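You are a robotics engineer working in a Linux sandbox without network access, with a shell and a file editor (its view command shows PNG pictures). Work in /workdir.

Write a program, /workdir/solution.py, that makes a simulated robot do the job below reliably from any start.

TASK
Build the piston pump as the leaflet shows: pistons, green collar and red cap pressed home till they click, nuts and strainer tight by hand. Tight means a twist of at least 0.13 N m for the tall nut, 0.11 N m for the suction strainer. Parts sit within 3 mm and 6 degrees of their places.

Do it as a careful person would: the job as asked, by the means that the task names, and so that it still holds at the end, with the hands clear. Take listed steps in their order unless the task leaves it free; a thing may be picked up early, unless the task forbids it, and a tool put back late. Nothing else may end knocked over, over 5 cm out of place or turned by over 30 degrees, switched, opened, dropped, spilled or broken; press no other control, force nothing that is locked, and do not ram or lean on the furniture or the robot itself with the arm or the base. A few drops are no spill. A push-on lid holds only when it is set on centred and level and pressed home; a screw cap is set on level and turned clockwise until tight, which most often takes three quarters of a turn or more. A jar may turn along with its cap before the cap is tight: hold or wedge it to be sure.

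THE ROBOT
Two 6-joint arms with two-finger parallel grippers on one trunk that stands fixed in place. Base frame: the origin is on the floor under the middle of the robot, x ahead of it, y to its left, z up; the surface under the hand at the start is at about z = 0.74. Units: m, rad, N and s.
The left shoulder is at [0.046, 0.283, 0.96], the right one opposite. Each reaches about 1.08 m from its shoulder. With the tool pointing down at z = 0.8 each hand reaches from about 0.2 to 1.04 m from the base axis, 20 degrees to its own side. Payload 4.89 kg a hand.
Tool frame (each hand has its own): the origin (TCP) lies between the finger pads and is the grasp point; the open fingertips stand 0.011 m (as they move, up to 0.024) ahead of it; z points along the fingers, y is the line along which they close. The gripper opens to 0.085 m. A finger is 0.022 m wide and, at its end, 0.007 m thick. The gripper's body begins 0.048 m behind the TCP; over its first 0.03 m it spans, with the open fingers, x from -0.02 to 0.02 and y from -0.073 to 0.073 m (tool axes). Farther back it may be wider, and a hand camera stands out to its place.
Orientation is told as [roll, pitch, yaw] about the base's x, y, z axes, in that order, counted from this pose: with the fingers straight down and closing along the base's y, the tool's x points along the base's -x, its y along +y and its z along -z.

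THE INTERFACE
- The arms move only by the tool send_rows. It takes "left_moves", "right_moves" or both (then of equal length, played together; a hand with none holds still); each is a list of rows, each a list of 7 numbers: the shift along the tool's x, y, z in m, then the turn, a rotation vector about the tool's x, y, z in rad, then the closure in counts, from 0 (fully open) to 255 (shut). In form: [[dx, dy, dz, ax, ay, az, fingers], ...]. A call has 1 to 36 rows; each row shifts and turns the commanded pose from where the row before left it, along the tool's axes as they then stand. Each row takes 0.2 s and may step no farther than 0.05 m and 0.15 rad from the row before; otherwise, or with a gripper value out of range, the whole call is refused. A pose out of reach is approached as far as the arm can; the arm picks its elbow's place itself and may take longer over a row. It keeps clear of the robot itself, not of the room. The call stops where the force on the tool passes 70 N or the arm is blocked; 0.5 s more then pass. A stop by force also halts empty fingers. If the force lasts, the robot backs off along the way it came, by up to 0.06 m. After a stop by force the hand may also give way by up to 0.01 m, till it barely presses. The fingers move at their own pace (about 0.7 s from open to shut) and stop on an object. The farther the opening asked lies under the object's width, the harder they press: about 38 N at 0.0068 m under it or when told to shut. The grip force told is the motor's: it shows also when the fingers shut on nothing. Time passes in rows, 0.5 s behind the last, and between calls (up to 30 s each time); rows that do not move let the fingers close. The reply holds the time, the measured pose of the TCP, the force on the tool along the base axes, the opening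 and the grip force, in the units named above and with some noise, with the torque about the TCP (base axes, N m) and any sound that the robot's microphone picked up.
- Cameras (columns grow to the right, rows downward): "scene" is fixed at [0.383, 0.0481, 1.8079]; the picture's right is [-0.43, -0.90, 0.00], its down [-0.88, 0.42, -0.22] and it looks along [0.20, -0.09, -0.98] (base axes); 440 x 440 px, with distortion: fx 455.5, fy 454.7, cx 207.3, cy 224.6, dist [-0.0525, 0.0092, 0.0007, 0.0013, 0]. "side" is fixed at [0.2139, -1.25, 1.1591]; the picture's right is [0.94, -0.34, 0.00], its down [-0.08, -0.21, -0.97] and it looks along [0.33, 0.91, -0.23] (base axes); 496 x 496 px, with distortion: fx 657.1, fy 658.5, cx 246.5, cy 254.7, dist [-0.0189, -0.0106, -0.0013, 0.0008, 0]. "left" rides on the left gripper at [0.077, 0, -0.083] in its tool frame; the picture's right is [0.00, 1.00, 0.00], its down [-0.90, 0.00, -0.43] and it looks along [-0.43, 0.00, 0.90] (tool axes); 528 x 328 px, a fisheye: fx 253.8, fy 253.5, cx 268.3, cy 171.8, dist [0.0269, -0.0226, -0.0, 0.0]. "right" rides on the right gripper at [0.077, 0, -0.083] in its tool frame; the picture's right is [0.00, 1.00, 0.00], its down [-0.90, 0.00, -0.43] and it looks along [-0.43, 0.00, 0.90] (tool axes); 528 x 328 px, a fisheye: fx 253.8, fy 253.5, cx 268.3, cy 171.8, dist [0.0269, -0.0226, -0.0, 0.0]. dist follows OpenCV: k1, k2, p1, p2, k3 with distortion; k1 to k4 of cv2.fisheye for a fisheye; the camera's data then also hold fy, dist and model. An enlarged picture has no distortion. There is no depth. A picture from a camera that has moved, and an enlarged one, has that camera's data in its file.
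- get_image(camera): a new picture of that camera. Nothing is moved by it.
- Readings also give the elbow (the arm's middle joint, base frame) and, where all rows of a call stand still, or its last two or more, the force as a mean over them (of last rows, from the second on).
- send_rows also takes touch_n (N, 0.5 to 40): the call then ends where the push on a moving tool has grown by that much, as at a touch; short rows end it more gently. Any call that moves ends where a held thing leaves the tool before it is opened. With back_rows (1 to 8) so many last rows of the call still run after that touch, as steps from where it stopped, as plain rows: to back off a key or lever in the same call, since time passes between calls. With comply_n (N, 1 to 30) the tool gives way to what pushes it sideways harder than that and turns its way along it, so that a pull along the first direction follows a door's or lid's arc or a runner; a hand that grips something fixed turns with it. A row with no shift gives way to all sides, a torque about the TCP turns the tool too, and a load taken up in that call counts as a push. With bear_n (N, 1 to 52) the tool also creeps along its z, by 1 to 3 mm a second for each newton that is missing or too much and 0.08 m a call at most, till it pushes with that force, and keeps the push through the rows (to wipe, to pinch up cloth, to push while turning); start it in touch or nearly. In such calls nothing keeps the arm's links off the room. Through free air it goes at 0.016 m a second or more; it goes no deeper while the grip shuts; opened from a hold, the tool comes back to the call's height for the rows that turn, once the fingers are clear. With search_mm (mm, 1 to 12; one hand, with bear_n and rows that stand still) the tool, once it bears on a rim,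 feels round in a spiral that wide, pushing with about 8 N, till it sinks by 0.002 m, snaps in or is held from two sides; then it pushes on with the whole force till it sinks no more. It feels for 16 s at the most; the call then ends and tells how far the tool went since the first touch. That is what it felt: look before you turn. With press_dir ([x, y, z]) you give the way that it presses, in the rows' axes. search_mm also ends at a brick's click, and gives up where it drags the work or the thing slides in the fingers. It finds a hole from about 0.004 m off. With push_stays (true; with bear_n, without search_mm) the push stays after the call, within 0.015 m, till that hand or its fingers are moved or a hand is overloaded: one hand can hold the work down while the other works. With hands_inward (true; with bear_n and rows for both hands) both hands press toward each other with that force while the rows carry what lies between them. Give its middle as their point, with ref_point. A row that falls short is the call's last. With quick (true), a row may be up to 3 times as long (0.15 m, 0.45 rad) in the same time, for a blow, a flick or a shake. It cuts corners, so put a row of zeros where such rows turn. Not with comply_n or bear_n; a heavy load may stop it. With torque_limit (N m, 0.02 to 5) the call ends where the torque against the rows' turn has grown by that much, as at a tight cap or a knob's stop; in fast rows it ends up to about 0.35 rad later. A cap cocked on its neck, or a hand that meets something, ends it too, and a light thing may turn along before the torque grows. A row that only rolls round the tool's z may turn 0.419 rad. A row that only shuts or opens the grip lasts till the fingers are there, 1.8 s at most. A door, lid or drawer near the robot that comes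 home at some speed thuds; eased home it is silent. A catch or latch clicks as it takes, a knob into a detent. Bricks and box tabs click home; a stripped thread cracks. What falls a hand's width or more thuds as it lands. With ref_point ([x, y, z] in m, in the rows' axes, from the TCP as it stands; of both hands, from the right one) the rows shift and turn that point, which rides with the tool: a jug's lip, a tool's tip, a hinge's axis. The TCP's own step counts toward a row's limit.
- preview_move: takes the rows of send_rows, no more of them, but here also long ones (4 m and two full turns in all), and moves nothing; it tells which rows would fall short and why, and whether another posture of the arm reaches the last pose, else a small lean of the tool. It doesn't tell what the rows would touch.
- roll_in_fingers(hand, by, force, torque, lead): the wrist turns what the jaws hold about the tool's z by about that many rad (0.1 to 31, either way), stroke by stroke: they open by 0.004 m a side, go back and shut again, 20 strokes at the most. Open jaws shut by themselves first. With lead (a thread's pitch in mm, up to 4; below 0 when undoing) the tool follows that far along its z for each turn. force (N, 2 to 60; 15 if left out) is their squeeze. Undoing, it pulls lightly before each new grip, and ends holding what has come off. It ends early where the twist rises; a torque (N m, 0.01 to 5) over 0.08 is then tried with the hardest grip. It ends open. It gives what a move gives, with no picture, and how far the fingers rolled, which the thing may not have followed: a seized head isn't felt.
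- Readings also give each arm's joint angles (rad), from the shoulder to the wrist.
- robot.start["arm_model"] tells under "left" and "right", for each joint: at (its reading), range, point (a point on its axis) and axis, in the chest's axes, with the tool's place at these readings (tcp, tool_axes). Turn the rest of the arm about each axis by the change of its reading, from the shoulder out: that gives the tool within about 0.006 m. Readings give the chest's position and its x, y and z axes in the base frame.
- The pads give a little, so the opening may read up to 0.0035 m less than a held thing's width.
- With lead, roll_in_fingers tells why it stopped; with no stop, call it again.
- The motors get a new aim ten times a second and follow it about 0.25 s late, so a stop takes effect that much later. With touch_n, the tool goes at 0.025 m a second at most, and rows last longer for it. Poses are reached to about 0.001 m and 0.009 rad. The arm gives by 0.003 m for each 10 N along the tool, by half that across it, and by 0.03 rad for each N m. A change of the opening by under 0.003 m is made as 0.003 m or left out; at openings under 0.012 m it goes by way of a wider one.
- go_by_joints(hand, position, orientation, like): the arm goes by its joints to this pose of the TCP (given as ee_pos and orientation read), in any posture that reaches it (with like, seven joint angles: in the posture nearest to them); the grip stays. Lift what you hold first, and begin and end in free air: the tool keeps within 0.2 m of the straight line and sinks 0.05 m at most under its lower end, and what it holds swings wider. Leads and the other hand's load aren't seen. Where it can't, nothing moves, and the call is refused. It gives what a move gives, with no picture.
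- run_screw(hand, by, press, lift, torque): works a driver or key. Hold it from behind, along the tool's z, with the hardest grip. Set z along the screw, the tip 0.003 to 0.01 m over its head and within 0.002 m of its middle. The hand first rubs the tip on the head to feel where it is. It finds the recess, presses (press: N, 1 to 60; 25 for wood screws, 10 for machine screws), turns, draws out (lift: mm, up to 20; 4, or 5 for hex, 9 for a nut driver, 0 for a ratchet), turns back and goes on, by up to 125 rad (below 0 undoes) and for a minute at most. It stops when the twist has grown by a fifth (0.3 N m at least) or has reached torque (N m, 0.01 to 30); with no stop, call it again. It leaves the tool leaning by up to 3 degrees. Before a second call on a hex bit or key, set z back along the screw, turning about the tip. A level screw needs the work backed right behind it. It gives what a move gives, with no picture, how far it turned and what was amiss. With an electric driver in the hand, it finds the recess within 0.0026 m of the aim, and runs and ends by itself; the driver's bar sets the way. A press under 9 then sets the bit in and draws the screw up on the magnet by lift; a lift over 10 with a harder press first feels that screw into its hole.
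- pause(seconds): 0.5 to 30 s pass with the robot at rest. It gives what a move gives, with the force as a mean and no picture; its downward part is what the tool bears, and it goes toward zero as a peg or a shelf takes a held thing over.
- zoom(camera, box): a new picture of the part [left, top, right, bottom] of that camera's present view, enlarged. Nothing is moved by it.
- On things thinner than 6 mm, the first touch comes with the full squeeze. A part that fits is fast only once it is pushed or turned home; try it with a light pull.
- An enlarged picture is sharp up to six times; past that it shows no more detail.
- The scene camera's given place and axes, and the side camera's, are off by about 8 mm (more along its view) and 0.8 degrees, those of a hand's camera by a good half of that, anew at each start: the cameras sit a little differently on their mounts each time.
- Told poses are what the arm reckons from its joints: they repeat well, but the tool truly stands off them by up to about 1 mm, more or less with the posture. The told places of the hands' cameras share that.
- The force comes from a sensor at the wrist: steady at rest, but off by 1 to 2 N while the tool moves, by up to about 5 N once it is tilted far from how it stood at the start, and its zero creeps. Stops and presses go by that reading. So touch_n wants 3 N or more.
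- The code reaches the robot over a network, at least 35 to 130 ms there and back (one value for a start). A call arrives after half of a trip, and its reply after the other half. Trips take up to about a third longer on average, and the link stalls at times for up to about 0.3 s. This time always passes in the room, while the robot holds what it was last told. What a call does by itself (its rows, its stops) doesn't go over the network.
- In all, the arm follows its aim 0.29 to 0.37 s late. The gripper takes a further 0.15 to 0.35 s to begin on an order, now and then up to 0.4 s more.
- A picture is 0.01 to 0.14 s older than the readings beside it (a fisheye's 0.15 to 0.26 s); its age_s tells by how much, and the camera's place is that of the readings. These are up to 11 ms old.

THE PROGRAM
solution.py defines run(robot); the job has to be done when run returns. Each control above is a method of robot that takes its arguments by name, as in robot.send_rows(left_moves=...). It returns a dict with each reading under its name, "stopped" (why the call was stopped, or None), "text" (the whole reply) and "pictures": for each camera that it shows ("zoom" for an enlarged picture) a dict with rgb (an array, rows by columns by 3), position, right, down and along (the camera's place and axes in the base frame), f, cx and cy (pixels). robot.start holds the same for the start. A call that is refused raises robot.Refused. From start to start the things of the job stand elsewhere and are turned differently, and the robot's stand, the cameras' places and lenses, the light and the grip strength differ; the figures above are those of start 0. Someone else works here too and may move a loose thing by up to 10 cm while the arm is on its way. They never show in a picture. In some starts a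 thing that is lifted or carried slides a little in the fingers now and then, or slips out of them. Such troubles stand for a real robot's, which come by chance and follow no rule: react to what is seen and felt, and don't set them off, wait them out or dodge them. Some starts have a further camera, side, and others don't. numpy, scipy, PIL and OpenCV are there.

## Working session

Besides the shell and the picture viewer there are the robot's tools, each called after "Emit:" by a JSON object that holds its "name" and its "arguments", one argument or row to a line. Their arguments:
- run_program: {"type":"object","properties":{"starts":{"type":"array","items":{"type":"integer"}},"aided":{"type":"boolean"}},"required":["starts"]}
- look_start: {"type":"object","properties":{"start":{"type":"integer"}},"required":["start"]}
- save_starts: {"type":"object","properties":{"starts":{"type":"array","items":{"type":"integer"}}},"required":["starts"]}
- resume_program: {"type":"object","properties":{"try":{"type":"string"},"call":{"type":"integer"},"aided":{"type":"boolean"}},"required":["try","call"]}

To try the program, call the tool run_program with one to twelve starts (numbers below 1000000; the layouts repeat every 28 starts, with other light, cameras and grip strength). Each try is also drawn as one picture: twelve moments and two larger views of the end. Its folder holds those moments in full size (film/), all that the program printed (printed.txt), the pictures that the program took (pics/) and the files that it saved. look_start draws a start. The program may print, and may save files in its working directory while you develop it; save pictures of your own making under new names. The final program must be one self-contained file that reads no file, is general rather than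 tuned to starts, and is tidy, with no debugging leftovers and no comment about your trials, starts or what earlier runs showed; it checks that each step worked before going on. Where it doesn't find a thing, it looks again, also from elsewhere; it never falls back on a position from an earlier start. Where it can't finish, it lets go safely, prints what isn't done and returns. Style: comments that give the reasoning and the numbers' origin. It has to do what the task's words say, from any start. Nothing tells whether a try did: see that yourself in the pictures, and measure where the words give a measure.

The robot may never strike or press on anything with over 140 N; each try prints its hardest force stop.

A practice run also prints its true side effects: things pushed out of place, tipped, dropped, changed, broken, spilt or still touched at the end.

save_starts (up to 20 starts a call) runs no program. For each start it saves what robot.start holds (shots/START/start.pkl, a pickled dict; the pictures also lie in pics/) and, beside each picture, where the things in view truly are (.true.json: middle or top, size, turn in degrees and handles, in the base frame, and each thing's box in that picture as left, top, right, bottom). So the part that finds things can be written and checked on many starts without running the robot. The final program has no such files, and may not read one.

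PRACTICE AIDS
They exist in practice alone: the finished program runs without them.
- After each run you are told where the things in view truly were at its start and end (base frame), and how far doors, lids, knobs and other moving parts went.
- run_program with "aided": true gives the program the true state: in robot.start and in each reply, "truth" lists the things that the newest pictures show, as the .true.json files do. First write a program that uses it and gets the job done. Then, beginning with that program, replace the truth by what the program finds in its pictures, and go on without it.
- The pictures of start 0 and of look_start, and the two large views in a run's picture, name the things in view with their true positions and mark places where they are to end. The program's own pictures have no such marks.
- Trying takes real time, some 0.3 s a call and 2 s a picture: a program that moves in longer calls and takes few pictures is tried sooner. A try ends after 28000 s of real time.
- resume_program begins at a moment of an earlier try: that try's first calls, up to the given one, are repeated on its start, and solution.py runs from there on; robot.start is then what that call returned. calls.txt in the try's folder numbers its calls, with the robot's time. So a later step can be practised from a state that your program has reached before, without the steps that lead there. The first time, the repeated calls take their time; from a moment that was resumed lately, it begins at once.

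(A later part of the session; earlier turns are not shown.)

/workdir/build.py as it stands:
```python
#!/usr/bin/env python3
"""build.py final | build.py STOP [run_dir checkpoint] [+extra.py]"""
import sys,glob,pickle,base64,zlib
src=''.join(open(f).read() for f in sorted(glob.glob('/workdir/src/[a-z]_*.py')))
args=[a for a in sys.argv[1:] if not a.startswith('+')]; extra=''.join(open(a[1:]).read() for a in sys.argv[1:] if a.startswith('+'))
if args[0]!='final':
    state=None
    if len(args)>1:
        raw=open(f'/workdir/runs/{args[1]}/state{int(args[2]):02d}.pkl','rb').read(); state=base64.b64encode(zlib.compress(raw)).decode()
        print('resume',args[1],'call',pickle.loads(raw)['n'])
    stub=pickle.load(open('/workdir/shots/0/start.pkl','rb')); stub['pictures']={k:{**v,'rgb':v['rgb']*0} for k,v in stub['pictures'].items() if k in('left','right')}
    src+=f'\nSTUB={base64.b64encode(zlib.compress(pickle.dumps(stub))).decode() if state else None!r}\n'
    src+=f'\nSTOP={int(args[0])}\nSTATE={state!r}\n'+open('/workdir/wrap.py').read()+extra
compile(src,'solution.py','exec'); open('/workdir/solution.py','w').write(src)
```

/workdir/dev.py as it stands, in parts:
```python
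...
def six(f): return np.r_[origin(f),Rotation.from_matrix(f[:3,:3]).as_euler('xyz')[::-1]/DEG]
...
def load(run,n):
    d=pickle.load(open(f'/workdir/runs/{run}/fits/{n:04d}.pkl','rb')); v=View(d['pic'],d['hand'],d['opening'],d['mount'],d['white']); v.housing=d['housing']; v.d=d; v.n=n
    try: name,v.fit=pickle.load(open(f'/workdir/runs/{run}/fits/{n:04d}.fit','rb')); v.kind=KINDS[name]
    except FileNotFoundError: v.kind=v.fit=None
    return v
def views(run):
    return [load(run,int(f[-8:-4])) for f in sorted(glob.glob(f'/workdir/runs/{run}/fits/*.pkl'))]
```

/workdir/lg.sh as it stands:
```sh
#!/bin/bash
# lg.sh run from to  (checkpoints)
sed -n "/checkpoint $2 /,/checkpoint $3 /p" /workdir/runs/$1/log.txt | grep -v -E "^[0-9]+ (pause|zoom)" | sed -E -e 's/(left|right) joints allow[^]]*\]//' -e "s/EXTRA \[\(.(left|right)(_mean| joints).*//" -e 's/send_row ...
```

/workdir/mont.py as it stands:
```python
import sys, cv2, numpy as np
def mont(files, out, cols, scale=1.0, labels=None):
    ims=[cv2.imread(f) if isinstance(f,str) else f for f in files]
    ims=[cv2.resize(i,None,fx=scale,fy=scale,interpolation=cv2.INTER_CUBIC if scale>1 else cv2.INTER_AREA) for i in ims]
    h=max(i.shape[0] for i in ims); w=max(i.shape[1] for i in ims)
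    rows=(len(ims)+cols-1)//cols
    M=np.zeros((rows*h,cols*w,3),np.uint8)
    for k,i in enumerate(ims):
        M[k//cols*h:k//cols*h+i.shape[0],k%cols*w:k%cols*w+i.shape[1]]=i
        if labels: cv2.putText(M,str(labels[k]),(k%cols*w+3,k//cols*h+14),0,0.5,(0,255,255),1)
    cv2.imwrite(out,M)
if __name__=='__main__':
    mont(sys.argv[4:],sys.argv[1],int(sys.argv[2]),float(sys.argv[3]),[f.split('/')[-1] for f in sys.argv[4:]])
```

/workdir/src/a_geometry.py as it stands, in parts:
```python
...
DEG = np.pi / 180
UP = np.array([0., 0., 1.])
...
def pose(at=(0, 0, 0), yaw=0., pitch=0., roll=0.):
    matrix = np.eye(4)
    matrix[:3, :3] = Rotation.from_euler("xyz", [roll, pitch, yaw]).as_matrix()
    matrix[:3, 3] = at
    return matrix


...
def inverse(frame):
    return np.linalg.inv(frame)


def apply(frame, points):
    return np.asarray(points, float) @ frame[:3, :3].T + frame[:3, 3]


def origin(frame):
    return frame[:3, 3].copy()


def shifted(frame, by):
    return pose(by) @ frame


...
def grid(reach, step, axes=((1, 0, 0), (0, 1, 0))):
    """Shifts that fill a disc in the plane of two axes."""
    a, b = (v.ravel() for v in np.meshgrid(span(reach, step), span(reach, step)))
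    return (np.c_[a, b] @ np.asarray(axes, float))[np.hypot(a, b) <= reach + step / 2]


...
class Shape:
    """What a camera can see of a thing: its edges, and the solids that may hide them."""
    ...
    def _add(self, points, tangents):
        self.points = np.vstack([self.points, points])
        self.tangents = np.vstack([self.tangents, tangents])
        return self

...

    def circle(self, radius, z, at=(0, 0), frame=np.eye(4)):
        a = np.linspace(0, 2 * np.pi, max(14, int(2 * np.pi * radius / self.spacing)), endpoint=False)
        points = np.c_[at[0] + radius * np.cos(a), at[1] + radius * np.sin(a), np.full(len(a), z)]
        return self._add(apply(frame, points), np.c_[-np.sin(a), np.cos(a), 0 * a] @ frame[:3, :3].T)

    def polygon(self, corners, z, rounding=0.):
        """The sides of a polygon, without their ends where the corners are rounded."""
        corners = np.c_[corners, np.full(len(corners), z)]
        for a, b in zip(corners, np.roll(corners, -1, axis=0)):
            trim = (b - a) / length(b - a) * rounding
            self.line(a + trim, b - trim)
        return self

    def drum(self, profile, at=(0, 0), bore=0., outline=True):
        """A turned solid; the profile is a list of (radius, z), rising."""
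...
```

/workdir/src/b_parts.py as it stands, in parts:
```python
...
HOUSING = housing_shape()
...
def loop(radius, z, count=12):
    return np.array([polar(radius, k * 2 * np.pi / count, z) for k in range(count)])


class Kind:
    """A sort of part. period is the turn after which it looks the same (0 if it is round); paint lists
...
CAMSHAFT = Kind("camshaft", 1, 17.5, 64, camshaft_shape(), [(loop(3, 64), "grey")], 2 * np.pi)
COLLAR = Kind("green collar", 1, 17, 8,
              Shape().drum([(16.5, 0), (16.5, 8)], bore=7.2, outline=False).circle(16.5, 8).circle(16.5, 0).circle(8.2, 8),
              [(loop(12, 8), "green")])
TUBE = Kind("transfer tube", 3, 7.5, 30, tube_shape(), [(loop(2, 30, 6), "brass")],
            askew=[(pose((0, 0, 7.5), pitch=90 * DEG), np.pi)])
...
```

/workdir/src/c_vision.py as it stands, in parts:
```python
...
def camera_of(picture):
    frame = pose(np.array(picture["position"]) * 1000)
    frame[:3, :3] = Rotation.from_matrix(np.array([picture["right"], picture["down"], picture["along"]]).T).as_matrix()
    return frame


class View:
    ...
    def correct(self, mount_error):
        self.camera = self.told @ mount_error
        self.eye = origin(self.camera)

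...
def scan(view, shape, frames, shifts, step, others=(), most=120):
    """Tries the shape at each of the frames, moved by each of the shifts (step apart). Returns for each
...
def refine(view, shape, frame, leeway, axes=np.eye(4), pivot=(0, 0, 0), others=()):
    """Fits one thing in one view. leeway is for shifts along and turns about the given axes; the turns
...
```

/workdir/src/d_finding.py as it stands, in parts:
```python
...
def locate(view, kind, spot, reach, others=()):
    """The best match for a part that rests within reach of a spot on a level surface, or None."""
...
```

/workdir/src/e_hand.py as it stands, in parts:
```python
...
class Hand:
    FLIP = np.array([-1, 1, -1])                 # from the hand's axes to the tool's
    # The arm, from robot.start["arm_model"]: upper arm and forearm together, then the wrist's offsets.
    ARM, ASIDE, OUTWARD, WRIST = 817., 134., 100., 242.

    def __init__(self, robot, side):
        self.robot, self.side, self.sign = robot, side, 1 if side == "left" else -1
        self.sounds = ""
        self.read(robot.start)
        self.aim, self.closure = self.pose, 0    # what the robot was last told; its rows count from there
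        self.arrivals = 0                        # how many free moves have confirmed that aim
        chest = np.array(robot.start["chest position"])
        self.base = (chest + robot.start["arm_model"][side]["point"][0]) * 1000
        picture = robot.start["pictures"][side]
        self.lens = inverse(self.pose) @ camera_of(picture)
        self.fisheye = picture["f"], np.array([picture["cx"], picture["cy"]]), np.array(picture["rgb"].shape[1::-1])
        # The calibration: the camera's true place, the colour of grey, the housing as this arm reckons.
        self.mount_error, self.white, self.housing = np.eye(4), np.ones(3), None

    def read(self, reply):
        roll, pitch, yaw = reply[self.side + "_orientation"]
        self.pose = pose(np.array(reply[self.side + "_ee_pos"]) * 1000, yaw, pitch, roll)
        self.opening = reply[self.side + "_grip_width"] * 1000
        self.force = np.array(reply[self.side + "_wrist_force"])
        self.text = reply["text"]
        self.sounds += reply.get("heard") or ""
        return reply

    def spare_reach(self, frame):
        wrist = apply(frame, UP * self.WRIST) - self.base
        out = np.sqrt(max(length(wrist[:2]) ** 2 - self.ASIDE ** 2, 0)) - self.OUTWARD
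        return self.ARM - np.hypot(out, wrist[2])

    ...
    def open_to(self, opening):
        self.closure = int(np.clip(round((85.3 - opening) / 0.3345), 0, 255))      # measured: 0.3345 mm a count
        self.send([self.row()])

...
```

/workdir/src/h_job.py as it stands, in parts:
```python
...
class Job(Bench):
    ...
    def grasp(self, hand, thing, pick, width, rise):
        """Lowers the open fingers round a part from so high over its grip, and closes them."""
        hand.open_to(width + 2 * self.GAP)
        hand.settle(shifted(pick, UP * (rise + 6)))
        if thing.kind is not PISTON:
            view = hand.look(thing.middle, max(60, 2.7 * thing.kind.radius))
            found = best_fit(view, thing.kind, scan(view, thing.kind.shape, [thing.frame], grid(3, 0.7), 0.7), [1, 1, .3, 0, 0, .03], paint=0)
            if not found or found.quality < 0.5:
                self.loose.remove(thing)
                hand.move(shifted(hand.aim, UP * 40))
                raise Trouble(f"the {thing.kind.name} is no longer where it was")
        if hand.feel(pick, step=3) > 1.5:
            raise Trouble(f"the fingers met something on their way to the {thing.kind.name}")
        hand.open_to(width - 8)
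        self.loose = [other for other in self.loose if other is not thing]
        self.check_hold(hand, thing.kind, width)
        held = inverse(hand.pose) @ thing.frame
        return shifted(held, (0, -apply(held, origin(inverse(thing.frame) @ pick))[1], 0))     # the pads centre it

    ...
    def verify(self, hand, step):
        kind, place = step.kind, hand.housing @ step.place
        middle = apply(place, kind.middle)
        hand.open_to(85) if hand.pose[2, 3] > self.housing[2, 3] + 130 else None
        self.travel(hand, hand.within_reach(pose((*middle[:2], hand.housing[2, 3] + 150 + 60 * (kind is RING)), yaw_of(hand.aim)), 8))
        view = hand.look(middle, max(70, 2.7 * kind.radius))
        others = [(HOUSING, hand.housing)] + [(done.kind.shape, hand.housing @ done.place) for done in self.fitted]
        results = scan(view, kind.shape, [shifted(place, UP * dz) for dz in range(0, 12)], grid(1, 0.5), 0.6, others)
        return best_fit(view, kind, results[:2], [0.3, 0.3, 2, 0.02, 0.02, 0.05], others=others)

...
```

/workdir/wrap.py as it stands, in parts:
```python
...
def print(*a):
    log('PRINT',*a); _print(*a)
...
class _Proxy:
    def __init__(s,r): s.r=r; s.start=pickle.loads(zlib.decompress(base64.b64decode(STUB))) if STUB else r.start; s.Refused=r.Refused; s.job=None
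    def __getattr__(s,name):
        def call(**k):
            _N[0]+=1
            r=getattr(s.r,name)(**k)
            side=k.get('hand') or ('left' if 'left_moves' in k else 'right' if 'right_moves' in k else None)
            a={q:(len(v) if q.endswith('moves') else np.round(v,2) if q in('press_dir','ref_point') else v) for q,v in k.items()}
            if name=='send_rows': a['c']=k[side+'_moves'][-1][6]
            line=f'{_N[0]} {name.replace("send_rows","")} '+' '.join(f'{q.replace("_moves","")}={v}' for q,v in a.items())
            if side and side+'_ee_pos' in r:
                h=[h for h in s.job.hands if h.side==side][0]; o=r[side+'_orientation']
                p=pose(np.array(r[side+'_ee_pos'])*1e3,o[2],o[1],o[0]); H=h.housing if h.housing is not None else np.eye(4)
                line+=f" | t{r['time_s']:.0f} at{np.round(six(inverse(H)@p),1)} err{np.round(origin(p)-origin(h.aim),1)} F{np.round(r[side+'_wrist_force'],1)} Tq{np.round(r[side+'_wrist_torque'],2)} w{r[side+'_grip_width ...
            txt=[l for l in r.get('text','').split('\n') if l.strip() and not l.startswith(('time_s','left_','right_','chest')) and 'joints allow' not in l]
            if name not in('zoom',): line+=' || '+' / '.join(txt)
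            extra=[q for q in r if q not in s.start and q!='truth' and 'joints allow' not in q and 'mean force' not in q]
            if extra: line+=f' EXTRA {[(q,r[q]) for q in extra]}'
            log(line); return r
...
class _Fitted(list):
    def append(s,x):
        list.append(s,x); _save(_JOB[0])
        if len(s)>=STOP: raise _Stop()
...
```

```bash
cd /workdir && python3 - <<'E'
s=open('src/e_hand.py').read()
a=s.index('    def __init__(self, robot, side):'); b=s.index('    def spare_reach')
s=s[:a]+'''    def __init__(self, robot, side):
        self.robot, self.side, self.sign = robot, side, 1 if side == "left" else -1
        self.offset, self.sounds = np.zeros(3), ""
        # The told places of TCP and camera disagree by a fixed shift of about 1 mm. Everything is found
        # with the camera, so the TCP's readings are brought into line with it.
        picture = self.read(robot.start)["pictures"][side]
        self.offset = origin(camera_of(picture)) - apply(self.pose, self.CAMERA)
        self.read(robot.start)
        self.aim, self.closure = self.pose, 0    # what the robot was last told; its rows count from there
        self.arrivals = 0                        # how many free moves have confirmed that aim
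        chest = np.array(robot.start["chest position"])
        self.base = (chest + robot.start["arm_model"][side]["point"][0]) * 1000
        self.lens = inverse(self.pose) @ camera_of(picture)
        self.fisheye = picture["f"], np.array([picture["cx"], picture["cy"]]), np.array(picture["rgb"].shape[1::-1])
        # The calibration: the camera's true place, the colour of grey, the housing as this arm reckons.
        self.mount_error, self.white, self.housing = np.eye(4), np.ones(3), None

    def read(self, reply):
        roll, pitch, yaw = reply[self.side + "_orientation"]
        self.pose = pose(np.array(reply[self.side + "_ee_pos"]) * 1000 + self.offset, yaw, pitch, roll)
        self.opening = reply[self.side + "_grip_width"] * 1000
        self.force = np.array(reply[self.side + "_wrist_force"])
        self.text = reply["text"]
        self.sounds += reply.get("heard") or ""
        return reply

'''+s[b:]
s=s.replace('''    # The arm, from robot.start''','''    CAMERA = (-77, 0, 83)
    # The arm, from robot.start''')
open('src/e_hand.py','w').write(s)
s=open('src/h_job.py').read()
s=s.replace('hand.open_to(width - 8)','hand.open_to(0)')
open('src/h_job.py','w').write(s)
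s=open('src/b_parts.py').read()
s=s.replace('.circle(16.5, 8).circle(16.5, 0).circle(8.2, 8)','.circle(16.2, 8).circle(7.3, 7.2)')
open('src/b_parts.py','w').write(s)
s=open('wrap.py').read()
s=s.replace("p=pose(np.array(r[side+'_ee_pos'])*1e3,o[2]","p=pose(np.array(r[side+'_ee_pos'])*1e3+h.offset,o[2]")
open('wrap.py','w').write(s)
s=open('build.py').read()
s=s.replace("; state=base64","""
        st=pickle.loads(raw)
        if 'offset' not in st['hands'][0]:
            import numpy as np
            for h in st['hands']:
                D=[d for d in (pickle.load(open(f,'rb')) for f in glob.glob(f'/workdir/runs/{args[1]}/fits/*.pkl')) if d['side']==h['side']]
                h['offset']=np.mean([np.array(d['pic']['position'])*1e3-(d['hand']@[-77,0,83,1])[:3] for d in D],0)
                for k in('pose','aim'): h[k]=h[k].copy(); h[k][:3,3]+=h['offset']
                h['lens'][:3,3]=(-77,0,83)
            raw=pickle.dumps(st)
        state=base64""")
open('build.py','w').write(s)
E
cat > t11.py <<'E'
from dev import *
for n in (264,274):
  v=load('016_start3',n)
  for r1 in (15.8,16,16.2,16.4):
    for r2,z in ((7,7),(7.3,7.2),(7.6,7.5),(8,8)):
      COLLAR.shape=Shape().drum([(16.5, 0), (16.5, 8)], bore=7.0, outline=False).circle(r1,8).circle(r2,z)
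      t=locate(v,COLLAR,origin(v.fit),5); print(r1,r2,round(t.quality,2),end=' | ')
    print()
cv2.imwrite('v/a.png',cv2.resize(v.rgb[140:400,130:390,::-1].astype(np.uint8),None,fx=2.5,fy=2.5,interpolation=cv2.INTER_CUBIC))
E
python3 t11.py
```

```text
15.8 7 0.5 | 15.8 7.3 0.51 | 15.8 7.6 0.4 | 15.8 8 0.44 | 
16 7 0.59 | 16 7.3 0.57 | 16 7.6 0.48 | 16 8 0.49 | 
16.2 7 0.59 | 16.2 7.3 0.59 | 16.2 7.6 0.47 | 16.2 8 0.51 | 
16.4 7 0.56 | 16.4 7.3 0.56 | 16.4 7.6 0.44 | 16.4 8 0.46 | 
15.8 7 0.51 | 15.8 7.3 0.47 | 15.8 7.6 0.38 | 15.8 8 0.44 | 
16 7 0.59 | 16 7.3 0.58 | 16 7.6 0.47 | 16 8 0.48 | 
16.2 7 0.6 | 16.2 7.3 0.58 | 16.2 7.6 0.5 | 16.2 8 0.51 | 
16.4 7 0.56 | 16.4 7.3 0.57 | 16.4 7.6 0.49 | 16.4 8 0.48 | 
```

View /workdir/v/a.png

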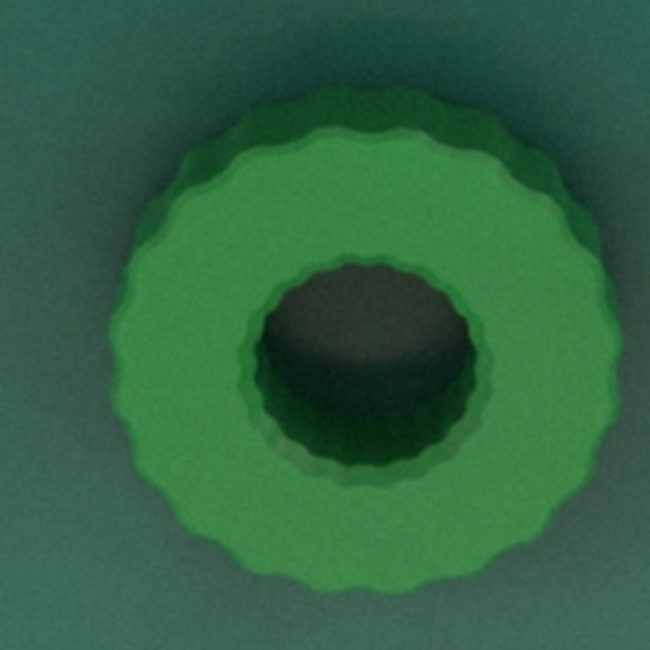

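```bash
cd /workdir && python3 - <<'E'
s=open('src/a_geometry.py').read()
a=s.index('    def circle('); b=s.index('    def polygon(')
s=s[:a]+'''    def circle(self, radius, z, at=(0, 0), frame=np.eye(4), flutes=0, depth=0.):
        a = np.linspace(0, 2 * np.pi, max(14, int(2 * np.pi * radius / self.spacing)), endpoint=False)
        points, ahead = (np.c_[at[0] + r * np.cos(b), at[1] + r * np.sin(b), np.full(len(a), z)]
                         for b in (a, a + 1e-4) for r in [radius * (1 - depth * np.sin(flutes * b / 2) ** 2)])
        tangents = (ahead - points) / np.linalg.norm(ahead - points, axis=1)[:, None]
        return self._add(apply(frame, points), tangents @ frame[:3, :3].T)

'''+s[b:]
open('src/a_geometry.py','w').write(s)
E
cat > t11.py <<'E'
from dev import *
for n in (264,274):
  v=load('016_start3',n)
  for N in (18,20,22,24):
   for r1 in (16.3,16.5,16.7):
    for d in (.02,.03,.04):
      COLLAR.shape=Shape(1.1).drum([(16.5, 0), (16.5, 8)], bore=7.0, outline=False).circle(r1,8,flutes=N,depth=d).circle(7.3,7.2,flutes=N,depth=d)
      COLLAR.rests=[(np.eye(4),2*np.pi/N)]
      t=locate(v,COLLAR,origin(v.fit),5); print(N,r1,d,round(t.quality,2),end=' | ')
    print()
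  break
E
python3 t11.py
```

```text
18 16.3 0.02 0.6 | 18 16.3 0.03 0.59 | 18 16.3 0.04 0.53 | 
18 16.5 0.02 0.6 | 18 16.5 0.03 0.58 | 18 16.5 0.04 0.54 | 
18 16.7 0.02 0.5 | 18 16.7 0.03 0.52 | 18 16.7 0.04 0.51 | 
20 16.3 0.02 0.71 | 20 16.3 0.03 0.68 | 20 16.3 0.04 0.69 | 
20 16.5 0.02 0.77 | 20 16.5 0.03 0.86 | 20 16.5 0.04 0.79 | 
20 16.7 0.02 0.6 | 20 16.7 0.03 0.7 | 20 16.7 0.04 0.78 | 
22 16.3 0.02 0.61 | 22 16.3 0.03 0.57 | 22 16.3 0.04 0.49 | 
22 16.5 0.02 0.56 | 22 16.5 0.03 0.6 | 22 16.5 0.04 0.54 | 
22 16.7 0.02 0.5 | 22 16.7 0.03 0.53 | 22 16.7 0.04 0.5 | 
24 16.3 0.02 0.58 | 24 16.3 0.03 0.55 | 24 16.3 0.04 0.47 | 
24 16.5 0.02 0.56 | 24 16.5 0.03 0.58 | 24 16.5 0.04 0.5 | 
24 16.7 0.02 0.48 | 24 16.7 0.03 0.51 | 24 16.7 0.04 0.5 | 
```

```bash
cd /workdir && python3 - <<'E'
s=open('src/b_parts.py').read()
a=s.index('COLLAR = Kind'); b=s.index('TUBE = Kind')
s=s[:a]+'''COLLAR = Kind("green collar", 1, 17, 8,
              Shape(1.1).drum([(16.5, 0), (16.5, 8)], bore=7, outline=False)
              .circle(16.5, 8, flutes=20, depth=0.03).circle(7.3, 7.2, flutes=20, depth=0.03), [(loop(12, 8), "green")], 18 * DEG)
'''+s[b:]
open('src/b_parts.py','w').write(s)
s=open('src/h_job.py').read()
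s=s.replace('''        results = scan(view, kind.shape, [shifted(place, UP * dz) for dz in range(0, 12)], grid(1, 0.5), 0.6, others)
''','''        turns = np.arange(0, kind.period, 6 * DEG) if step.yaw is not None and kind.period else [0]
        shifts = np.vstack([grid(1, 0.5) + UP * dz for dz in range(-2, 14)])
        results = scan(view, kind.shape, [place @ pose(yaw=turn) for turn in turns], shifts, 0.6, others)
''')
open('src/h_job.py','w').write(s)
E
./build.py 19 016_start3 9
```

```text
resume 016_start3 call 259
```

Emit:
{"name": "resume_program", "arguments": {
  "try": "016_start3",
  "call": 259
}}

```text
start 3: the program ran to its end; ended at 527 s after 22 calls; force stops 0; side effects: none; picture: runs/017_start3/film.png
truly, at the start (base frame, m): main bearing middle [0.403, -0.112, 0.746], turned -72.0 degrees; camshaft middle [0.382, -0.312, 0.772], turned 37.0 degrees; cam bearing middle [0.522, 0.231, 0.747], turned 147.0 degrees; pump element middle [0.578, 0.064, 0.753], turned -146.0 degrees; transfer tube middle [0.475, -0.013, 0.755], turned -137.0 degrees; pump element middle [0.636, 0.002, 0.753], turned 161.0 degrees; transfer tube middle [0.338, -0.2, 0.755], turned -99.0 degrees; pump element middle [0.429, 0.189, 0.753], turned -153.0 degrees; transfer tube middle [0.372, -0.204, 0.755], turned 168.0 degrees; collector ring middle [0.661, -0.489, 0.755], turned -82.0 degrees; sprung piston middle [0.635, 0.166, 0.758], turned -90.0 degrees; tall nut middle [0.586, -0.325, 0.762], turned -55.0 degrees; sprung piston middle [0.635, 0.12, 0.758], turned -90.0 degrees; tall nut middle [0.523, -0.339, 0.762], turned -57.0 degrees; sprung piston middle [0.635, 0.074, 0.758], turned -90.0 degrees; tall nut middle [0.566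, -0.368, 0.762], turned -93.0 degrees
truly, at the end (base frame, m): main bearing middle [0.536, -0.116, 0.773], turned 6.0 degrees; camshaft middle [0.536, -0.118, 0.789], turned -83.0 degrees; cam bearing middle [0.536, -0.118, 0.788], turned 151.0 degrees; pump element middle [0.586, -0.116, 0.787], turned 165.0 degrees; transfer tube middle [0.475, -0.013, 0.755], turned -137.0 degrees; pump element middle [0.51, -0.16, 0.787], turned 50.0 degrees; transfer tube middle [0.338, -0.2, 0.755], turned -99.0 degrees; pump element middle [0.51, -0.072, 0.787], turned -38.0 degrees; transfer tube middle [0.372, -0.204, 0.755], turned 168.0 degrees; collector ring middle [0.661, -0.489, 0.755], turned -82.0 degrees; sprung piston middle [0.517, -0.147, 0.788], turned 150.0 degrees; tall nut middle [0.586, -0.325, 0.762], turned -55.0 degrees; sprung piston middle [0.517, -0.085, 0.788], turned 30.0 degrees; tall nut middle [0.523, -0.339, 0.762], turned -57.0 degrees; sprung piston middle [0.569, -0.116, 0.788], turned -90.0 degrees; tall nut middle [0.566, -0.368, 0.762], turned -93.0 degrees
the right arm did not get where it was sent: out of reach
ep.method)(step)
    ~~~~~~~~~~~~~~~~~~~~~~~~~~^^^^^^
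  File "solution.py", line 1099, in snap
    self.release(hand, grip)
    ~~~~~~~~~~~~^^^^^^^^^^^^
  File "solution.py", line 1124, in release
    hand.move(shifted(hand.aim, UP * 45))
    ~~~~~~~~~^^^^^^^^^^^^^^^^^^^^^^^^^^^^
  File "solution.py", line 741, in move
    raise Trouble(f"the {self.side} arm did not get where it was sent: {stopped or 'out of reach'}")
<run_path>.Trouble: the right arm did not get where it was sent: out of reach

fitted 9 calls 281 real 568
```

```bash
cd /workdir && W=300 ./lg.sh 017_start3 9 10 | grep -v "^  *File\|~~\|^    "; python3 mont.py v/a.png 3 0.8 runs/017_start3/fits/*.jpg
```

```text
==== checkpoint 9 resumed
260 left=24 c=120 | t483 at[-131.1 666.1 312. -0.1 0. 0.] err[3.1 0.7 0.8] F[-0.1 -0.2 -0.5] Tq[0.03 -0.03 0.] w44.7 f0.1 
261 right=1 c=1 | t485 at[-135. -435.7 307.5 -0.2 0.3 0.4] err[1.2 -0.6 -1.5] F[0.7 0.4 -0.1] Tq[-0.05 0.1 0.] w85.3 f0.0 
262 right=24 c=1 | t491 at[-121. 180.1 87.7 -0.2 0.3 0.4] err[0.9 -0.3 0.6] F[0. 0. 0.2] Tq[-0.02 0.01 0.] w85.3 f0.1 
 fit@264 green collar scan 0.87 q 0.87 in housing [-120.3 181.5 0. 7.8 -0. -0.] in hand [1.2 0.8 -87.8 8. -0.2 -0.4]
265 right=1 c=126 | t494 at[-121. 180.1 87.8 -0.2 0.3 0.4] err[0.6 -0.2 0.5] F[-0.2 0.1 0.3] Tq[-0.04 -0.01 0.] w43.3 f0.1 
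266 right=2 c=126 | t495 at[-119.5 181.4 37.6 7.6 0.2 -0.1] err[0.7 -0.1 0.1] F[0.5 0.2 0.4] Tq[-0.04 0.07 0.] w43.3 f0.0 
 fit@268 green collar scan 0.74 q 0.53 in housing [-120.2 181.2 0. 7.7 -0. -0.] in hand [-0.4 0.2 -37.5 0.2 -0.2 0.1]
269 right=4 touch_n=5.0 c=126 | t498 at[-119.6 181.3 26.3 7.5 0.2 -0.1] err[0.6 -0.2 0.] F[0.1 0.4 0.3] Tq[-0.07 0.01 -0.01] w43.3 f0.0 
270 right=1 c=255 | t500 at[-119.6 181.4 26.3 7.5 0.2 -0.1] err[0.6 -0.1 0.] F[0. 0.7 0.2] Tq[-0.11 0. -0.01] w32.8 f33.7 
271 right=13 c=255 | t503 at[0.4 -0.2 114.6 -0.1 0.4 0.] err[-0.2 -0.2 0.] F[0.7 0.2 0.1] Tq[-0.03 0.1 -0.01] w32.8 f34.1 
 fit@273 green collar scan 0.65 q 0.69 in housing [-0.4 -0.5 88.8 0.2 0.2 0.1] in hand [-0.5 -0.3 -26. 0.3 -0.2 0.1]
274 right=1 c=255 | t506 at[0.2 0.4 109.6 -0.1 0.4 0.] err[-0.4 0. 0.3] F[0.4 0.3 0.3] Tq[-0.05 0.04 0.01] w32.8 f33.7 
275 right=20 touch_n=8 c=255 | t511 at[0.9 -0.1 82.8 -0.1 0.3 -0.] err[0.3 -0.5 2.5] F[0. 0.3 1.3] Tq[-0.08 -0.02 0.01] w32.8 f33.8 || stopped in row 20: TOUCH EXTRA [('stopped in row 20 (right hand)', "the force on the tool changed by as much as was asked; the commanded pose now lies on the row's l
276 right=8 bear_n=12 press_dir=[-0. 0. 1.] search_mm=3 c=255 | t518 at[2.1 -3. 83.6 0. 0.2 0.9] err[1.2 -2.9 0.8] F[-1.1 2.1 -0.1] Tq[-0.07 -0.03 0.] w32.8 f33.8 || the right tool went since the first touch: [0.0011, -0.0029, 0.0009] / stopped in row 8: it sank and bears again, or is held from two 
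277 right=5 bear_n=16 press_dir=[-0. -0.02 1.] c=255 | t520 at[2.1 -1.9 82.5 0. 0.2 1.] err[0. 1.1 -1.1] F[-5.9 3. 16.9] Tq[-0.06 0.23 0.] w32.8 f34.2 
278 right=5 bear_n=22 press_dir=[-0. -0.02 1.] c=255 | t522 at[2.6 -1.8 81.5 0. 0. 1.] err[0.5 0.1 -1.] F[-4.1 2.2 20.6] Tq[-0.04 0.17 0.] w32.8 f33.9 
279 right=5 bear_n=28 press_dir=[-0. -0.02 1.] c=255 | t523 at[2.9 -1.6 78.4 0. 0. 0.9] err[0.3 0.2 -3.1] F[-5.6 3.8 29.2] Tq[-0.2 0.26 -0.04] w32.8 f34.1 
280 right=1 c=135 | t526 at[2.7 -1.7 78.8 0. 0.2 0.9] err[-0.2 -0.1 0.4] F[0.2 0.3 0.2] Tq[-0.05 0.03 -0.01] w39.7 f0.1 
281 right=2 c=135 | t527 at[2.3 -2.9 111.5 0. 0.2 0.9] err[-0.6 -1.3 -11.9] F[-0.3 0.5 0.2] Tq[-0.07 -0.05 0.] w39.7 f0.0 
PRINT the right arm did not get where it was sent: out of reach
Traceback (most recent call last):
<run_path>.Trouble: the right arm did not get where it was sent: out of reach
```

View /workdir/v/a.png

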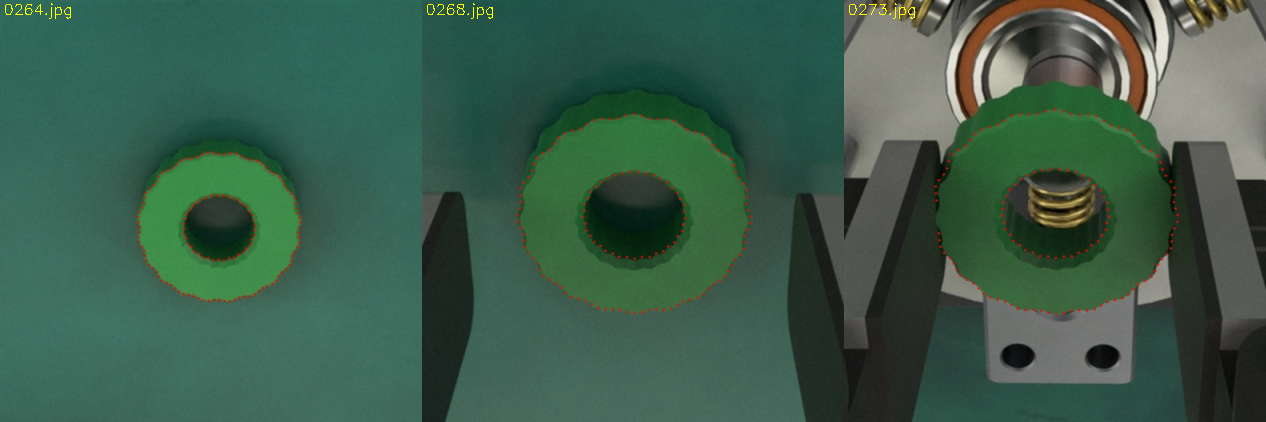

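```bash
cd /workdir && grep -A7 -E "^(192|213|234) " runs/014_start0/log.txt | grep -v zoom | cut -c1-330; grep -E "^(276|279|280|281) " runs/017_start3/log.txt | cut -c1-900
```

```text
192  left=5 bear_n=16 press_dir=[-0.97 -0.    0.24] c=237 | t332 at[ 16.7  -0.8  67.   -0.2 -13.2   0.1] err[ 0.6 -0.8  0.2] F[-15.9  -0.9   0.3] Tq[0.   0.13 0.03] w14.1 f37.9 || heard: snap EXTRA [('heard', 'snap')]
193 pause seconds=0.5 || 
195  left=1 c=192 | t336 at[ 16.6  -0.8  67.   -0.1 -13.2   0.1] err[-0.1  0.   0. ] F[-1.3 -0.3  0.8] Tq[ 0.04 -0.14  0.  ] w21.6 f0.1 || 
196  left=2 c=192 | t337 at[ 20.2   0.4 117.3  -0.2 -13.7  -0.1] err[3.5 1.2 0.3] F[-0.9 -0.3 -0.1] Tq[ 0.04 -0.11 -0.02] w21.6 f0.1 || 
197 pause seconds=0.5 || 
==== checkpoint 5 call 198 real 35s
--
213  left=5 bear_n=22 press_dir=[-0.97 -0.    0.23] c=237 | t369 at[-10.2  16.6  68.5 120.1 -13.    0. ] err[-1.8  2.7 -0.2] F[  6.3 -18.5  -2.2] Tq[-0.44 -0.29  0.02] w14.1 f25.6 || heard: snap EXTRA [('heard', 'snap')]
214 pause seconds=0.5 || 
216  left=1 c=192 | t373 at[-10.3  16.2  68.6 120.  -13.    0. ] err[-0.1 -0.4  0.1] F[-0.5 -0.6  0.2] Tq[-0.03 -0.1  -0.02] w20.4 f0.0 || 
217  left=2 c=192 | t374 at[-12.6  22.2 117.4 119.9 -14.1   0.1] err[-2.4  5.6 -1.1] F[-1.   0.7 -0.4] Tq[-0.14 -0.13 -0.01] w20.7 f0.1 || 
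218 pause seconds=0.5 || 
==== checkpoint 6 call 219 real 73s
--
234  left=5 bear_n=22 press_dir=[-0.97  0.    0.23] c=237 | t410 at[ -11.   -17.4   66.5 -120.2  -13.    -0.1] err[-1.9 -1.9 -0.4] F[ 6.5 19.3  0.1] Tq[ 0.2  -0.11 -0.04] w14.1 f26.7 || heard: snap EXTRA [('heard', 'snap')]
235 pause seconds=0.5 || 
237  left=1 c=192 | t413 at[ -11.1  -16.9   66.8 -120.   -13.1    0.1] err[-0.1  0.5  0.3] F[-1.7  2.7  1.9] Tq[-0.16 -0.14  0.06] w20.4 f0.1 || 
238  left=2 c=192 | t414 at[ -14.1  -23.8  117.  -120.   -13.7    0.1] err[-3.1 -6.4  0.5] F[-0.9  1.2  0.1] Tq[-0.12 -0.13  0.04] w20.7 f0.1 || 
239 pause seconds=0.5 || 
==== checkpoint 7 call 240 real 110s
276  right=8 bear_n=12 press_dir=[-0.  0.  1.] search_mm=3 c=255 | t518 at[ 2.1 -3.  83.6  0.   0.2  0.9] err[ 1.2 -2.9  0.8] F[-1.1  2.1 -0.1] Tq[-0.07 -0.03  0.  ] w32.8 f33.8 || the right tool went since the first touch: [0.0011, -0.0029, 0.0009] / stopped in row 8 (right hand): it sank and bears again, or is held from two sides; the commanded pose is now the measured one EXTRA [('the right tool went since the first touch', [0.0011, -0.0029, 0.0009]), ('stopped in row 8 (right hand)', 'it sank and bears again, or is held from two sides; the commanded pose is now the measured one')]
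279  right=5 bear_n=28 press_dir=[-0.   -0.02  1.  ] c=255 | t523 at[ 2.9 -1.6 78.4  0.   0.   0.9] err[ 0.3  0.2 -3.1] F[-5.6  3.8 29.2] Tq[-0.2   0.26 -0.04] w32.8 f34.1 || 
280  right=1 c=135 | t526 at[ 2.7 -1.7 78.8  0.   0.2  0.9] err[-0.2 -0.1  0.4] F[0.2 0.3 0.2] Tq[-0.05  0.03 -0.01] w39.7 f0.1 || 
281  right=2 c=135 | t527 at[  2.3  -2.9 111.5   0.    0.2   0.9] err[ -0.6  -1.3 -11.9] F[-0.3  0.5  0.2] Tq[-0.07 -0.05  0.  ] w39.7 f0.0 || 
```

```bash
cd /workdir && cat > t12.py <<'E'
from dev import *
import sys
for run in sys.argv[1:]:
    V=views(run); out=[]
    for side in('right','left'):
        W=[v for v in V if v.d['side']==side]; last=W[-1]
        W=[v for v in W if v.n<40 and v.n>5][:5]
        for v in W:
            v.correct(last.d['mount']); sh,f=refine(v,HOUSING,last.housing,[2,2,0,0,0,.02]); out.append(f'{side[0]}{v.n} {sh:.2f} {six(inverse(last.housing)@f)[[0,1,3]]}')
    print(run,*out,sep='\n  ')
E
python3 t12.py 016_start3 016_start7
```

```text
016_start3
  r7 0.87 [-0.05  0.07 -0.03]
  r10 0.81 [ 0.03  0.31 -0.09]
  r13 0.81 [ 0.07 -0.05 -0.03]
  r16 0.84 [ 0.01 -0.05  0.01]
  r19 0.80 [-0.03 -0.11  0.05]
  l23 0.86 [ 0.   -0.3   0.01]
  l26 0.84 [-0.02  0.18  0.02]
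  l29 0.82 [ 0.    0.05 -0.01]
  l32 0.84 [-0.04 -0.01  0.01]
  l35 0.86 [0.05 0.   0.05]
016_start7
  r7 0.84 [-0.1   0.07  0.01]
  r10 0.84 [0.03 0.04 0.02]
  r13 0.89 [ 0.04 -0.05 -0.02]
  r16 0.92 [ 0.05 -0.02  0.  ]
  r19 0.90 [-0.02 -0.05  0.02]
  l23 0.92 [-0.06  0.01 -0.01]
  l26 0.86 [ 0.02 -0.03  0.  ]
  l29 0.87 [0.01 0.01 0.01]
  l32 0.92 [ 0.03  0.01 -0.01]
  l35 0.89 [ 0.01 -0.01  0.01]
```

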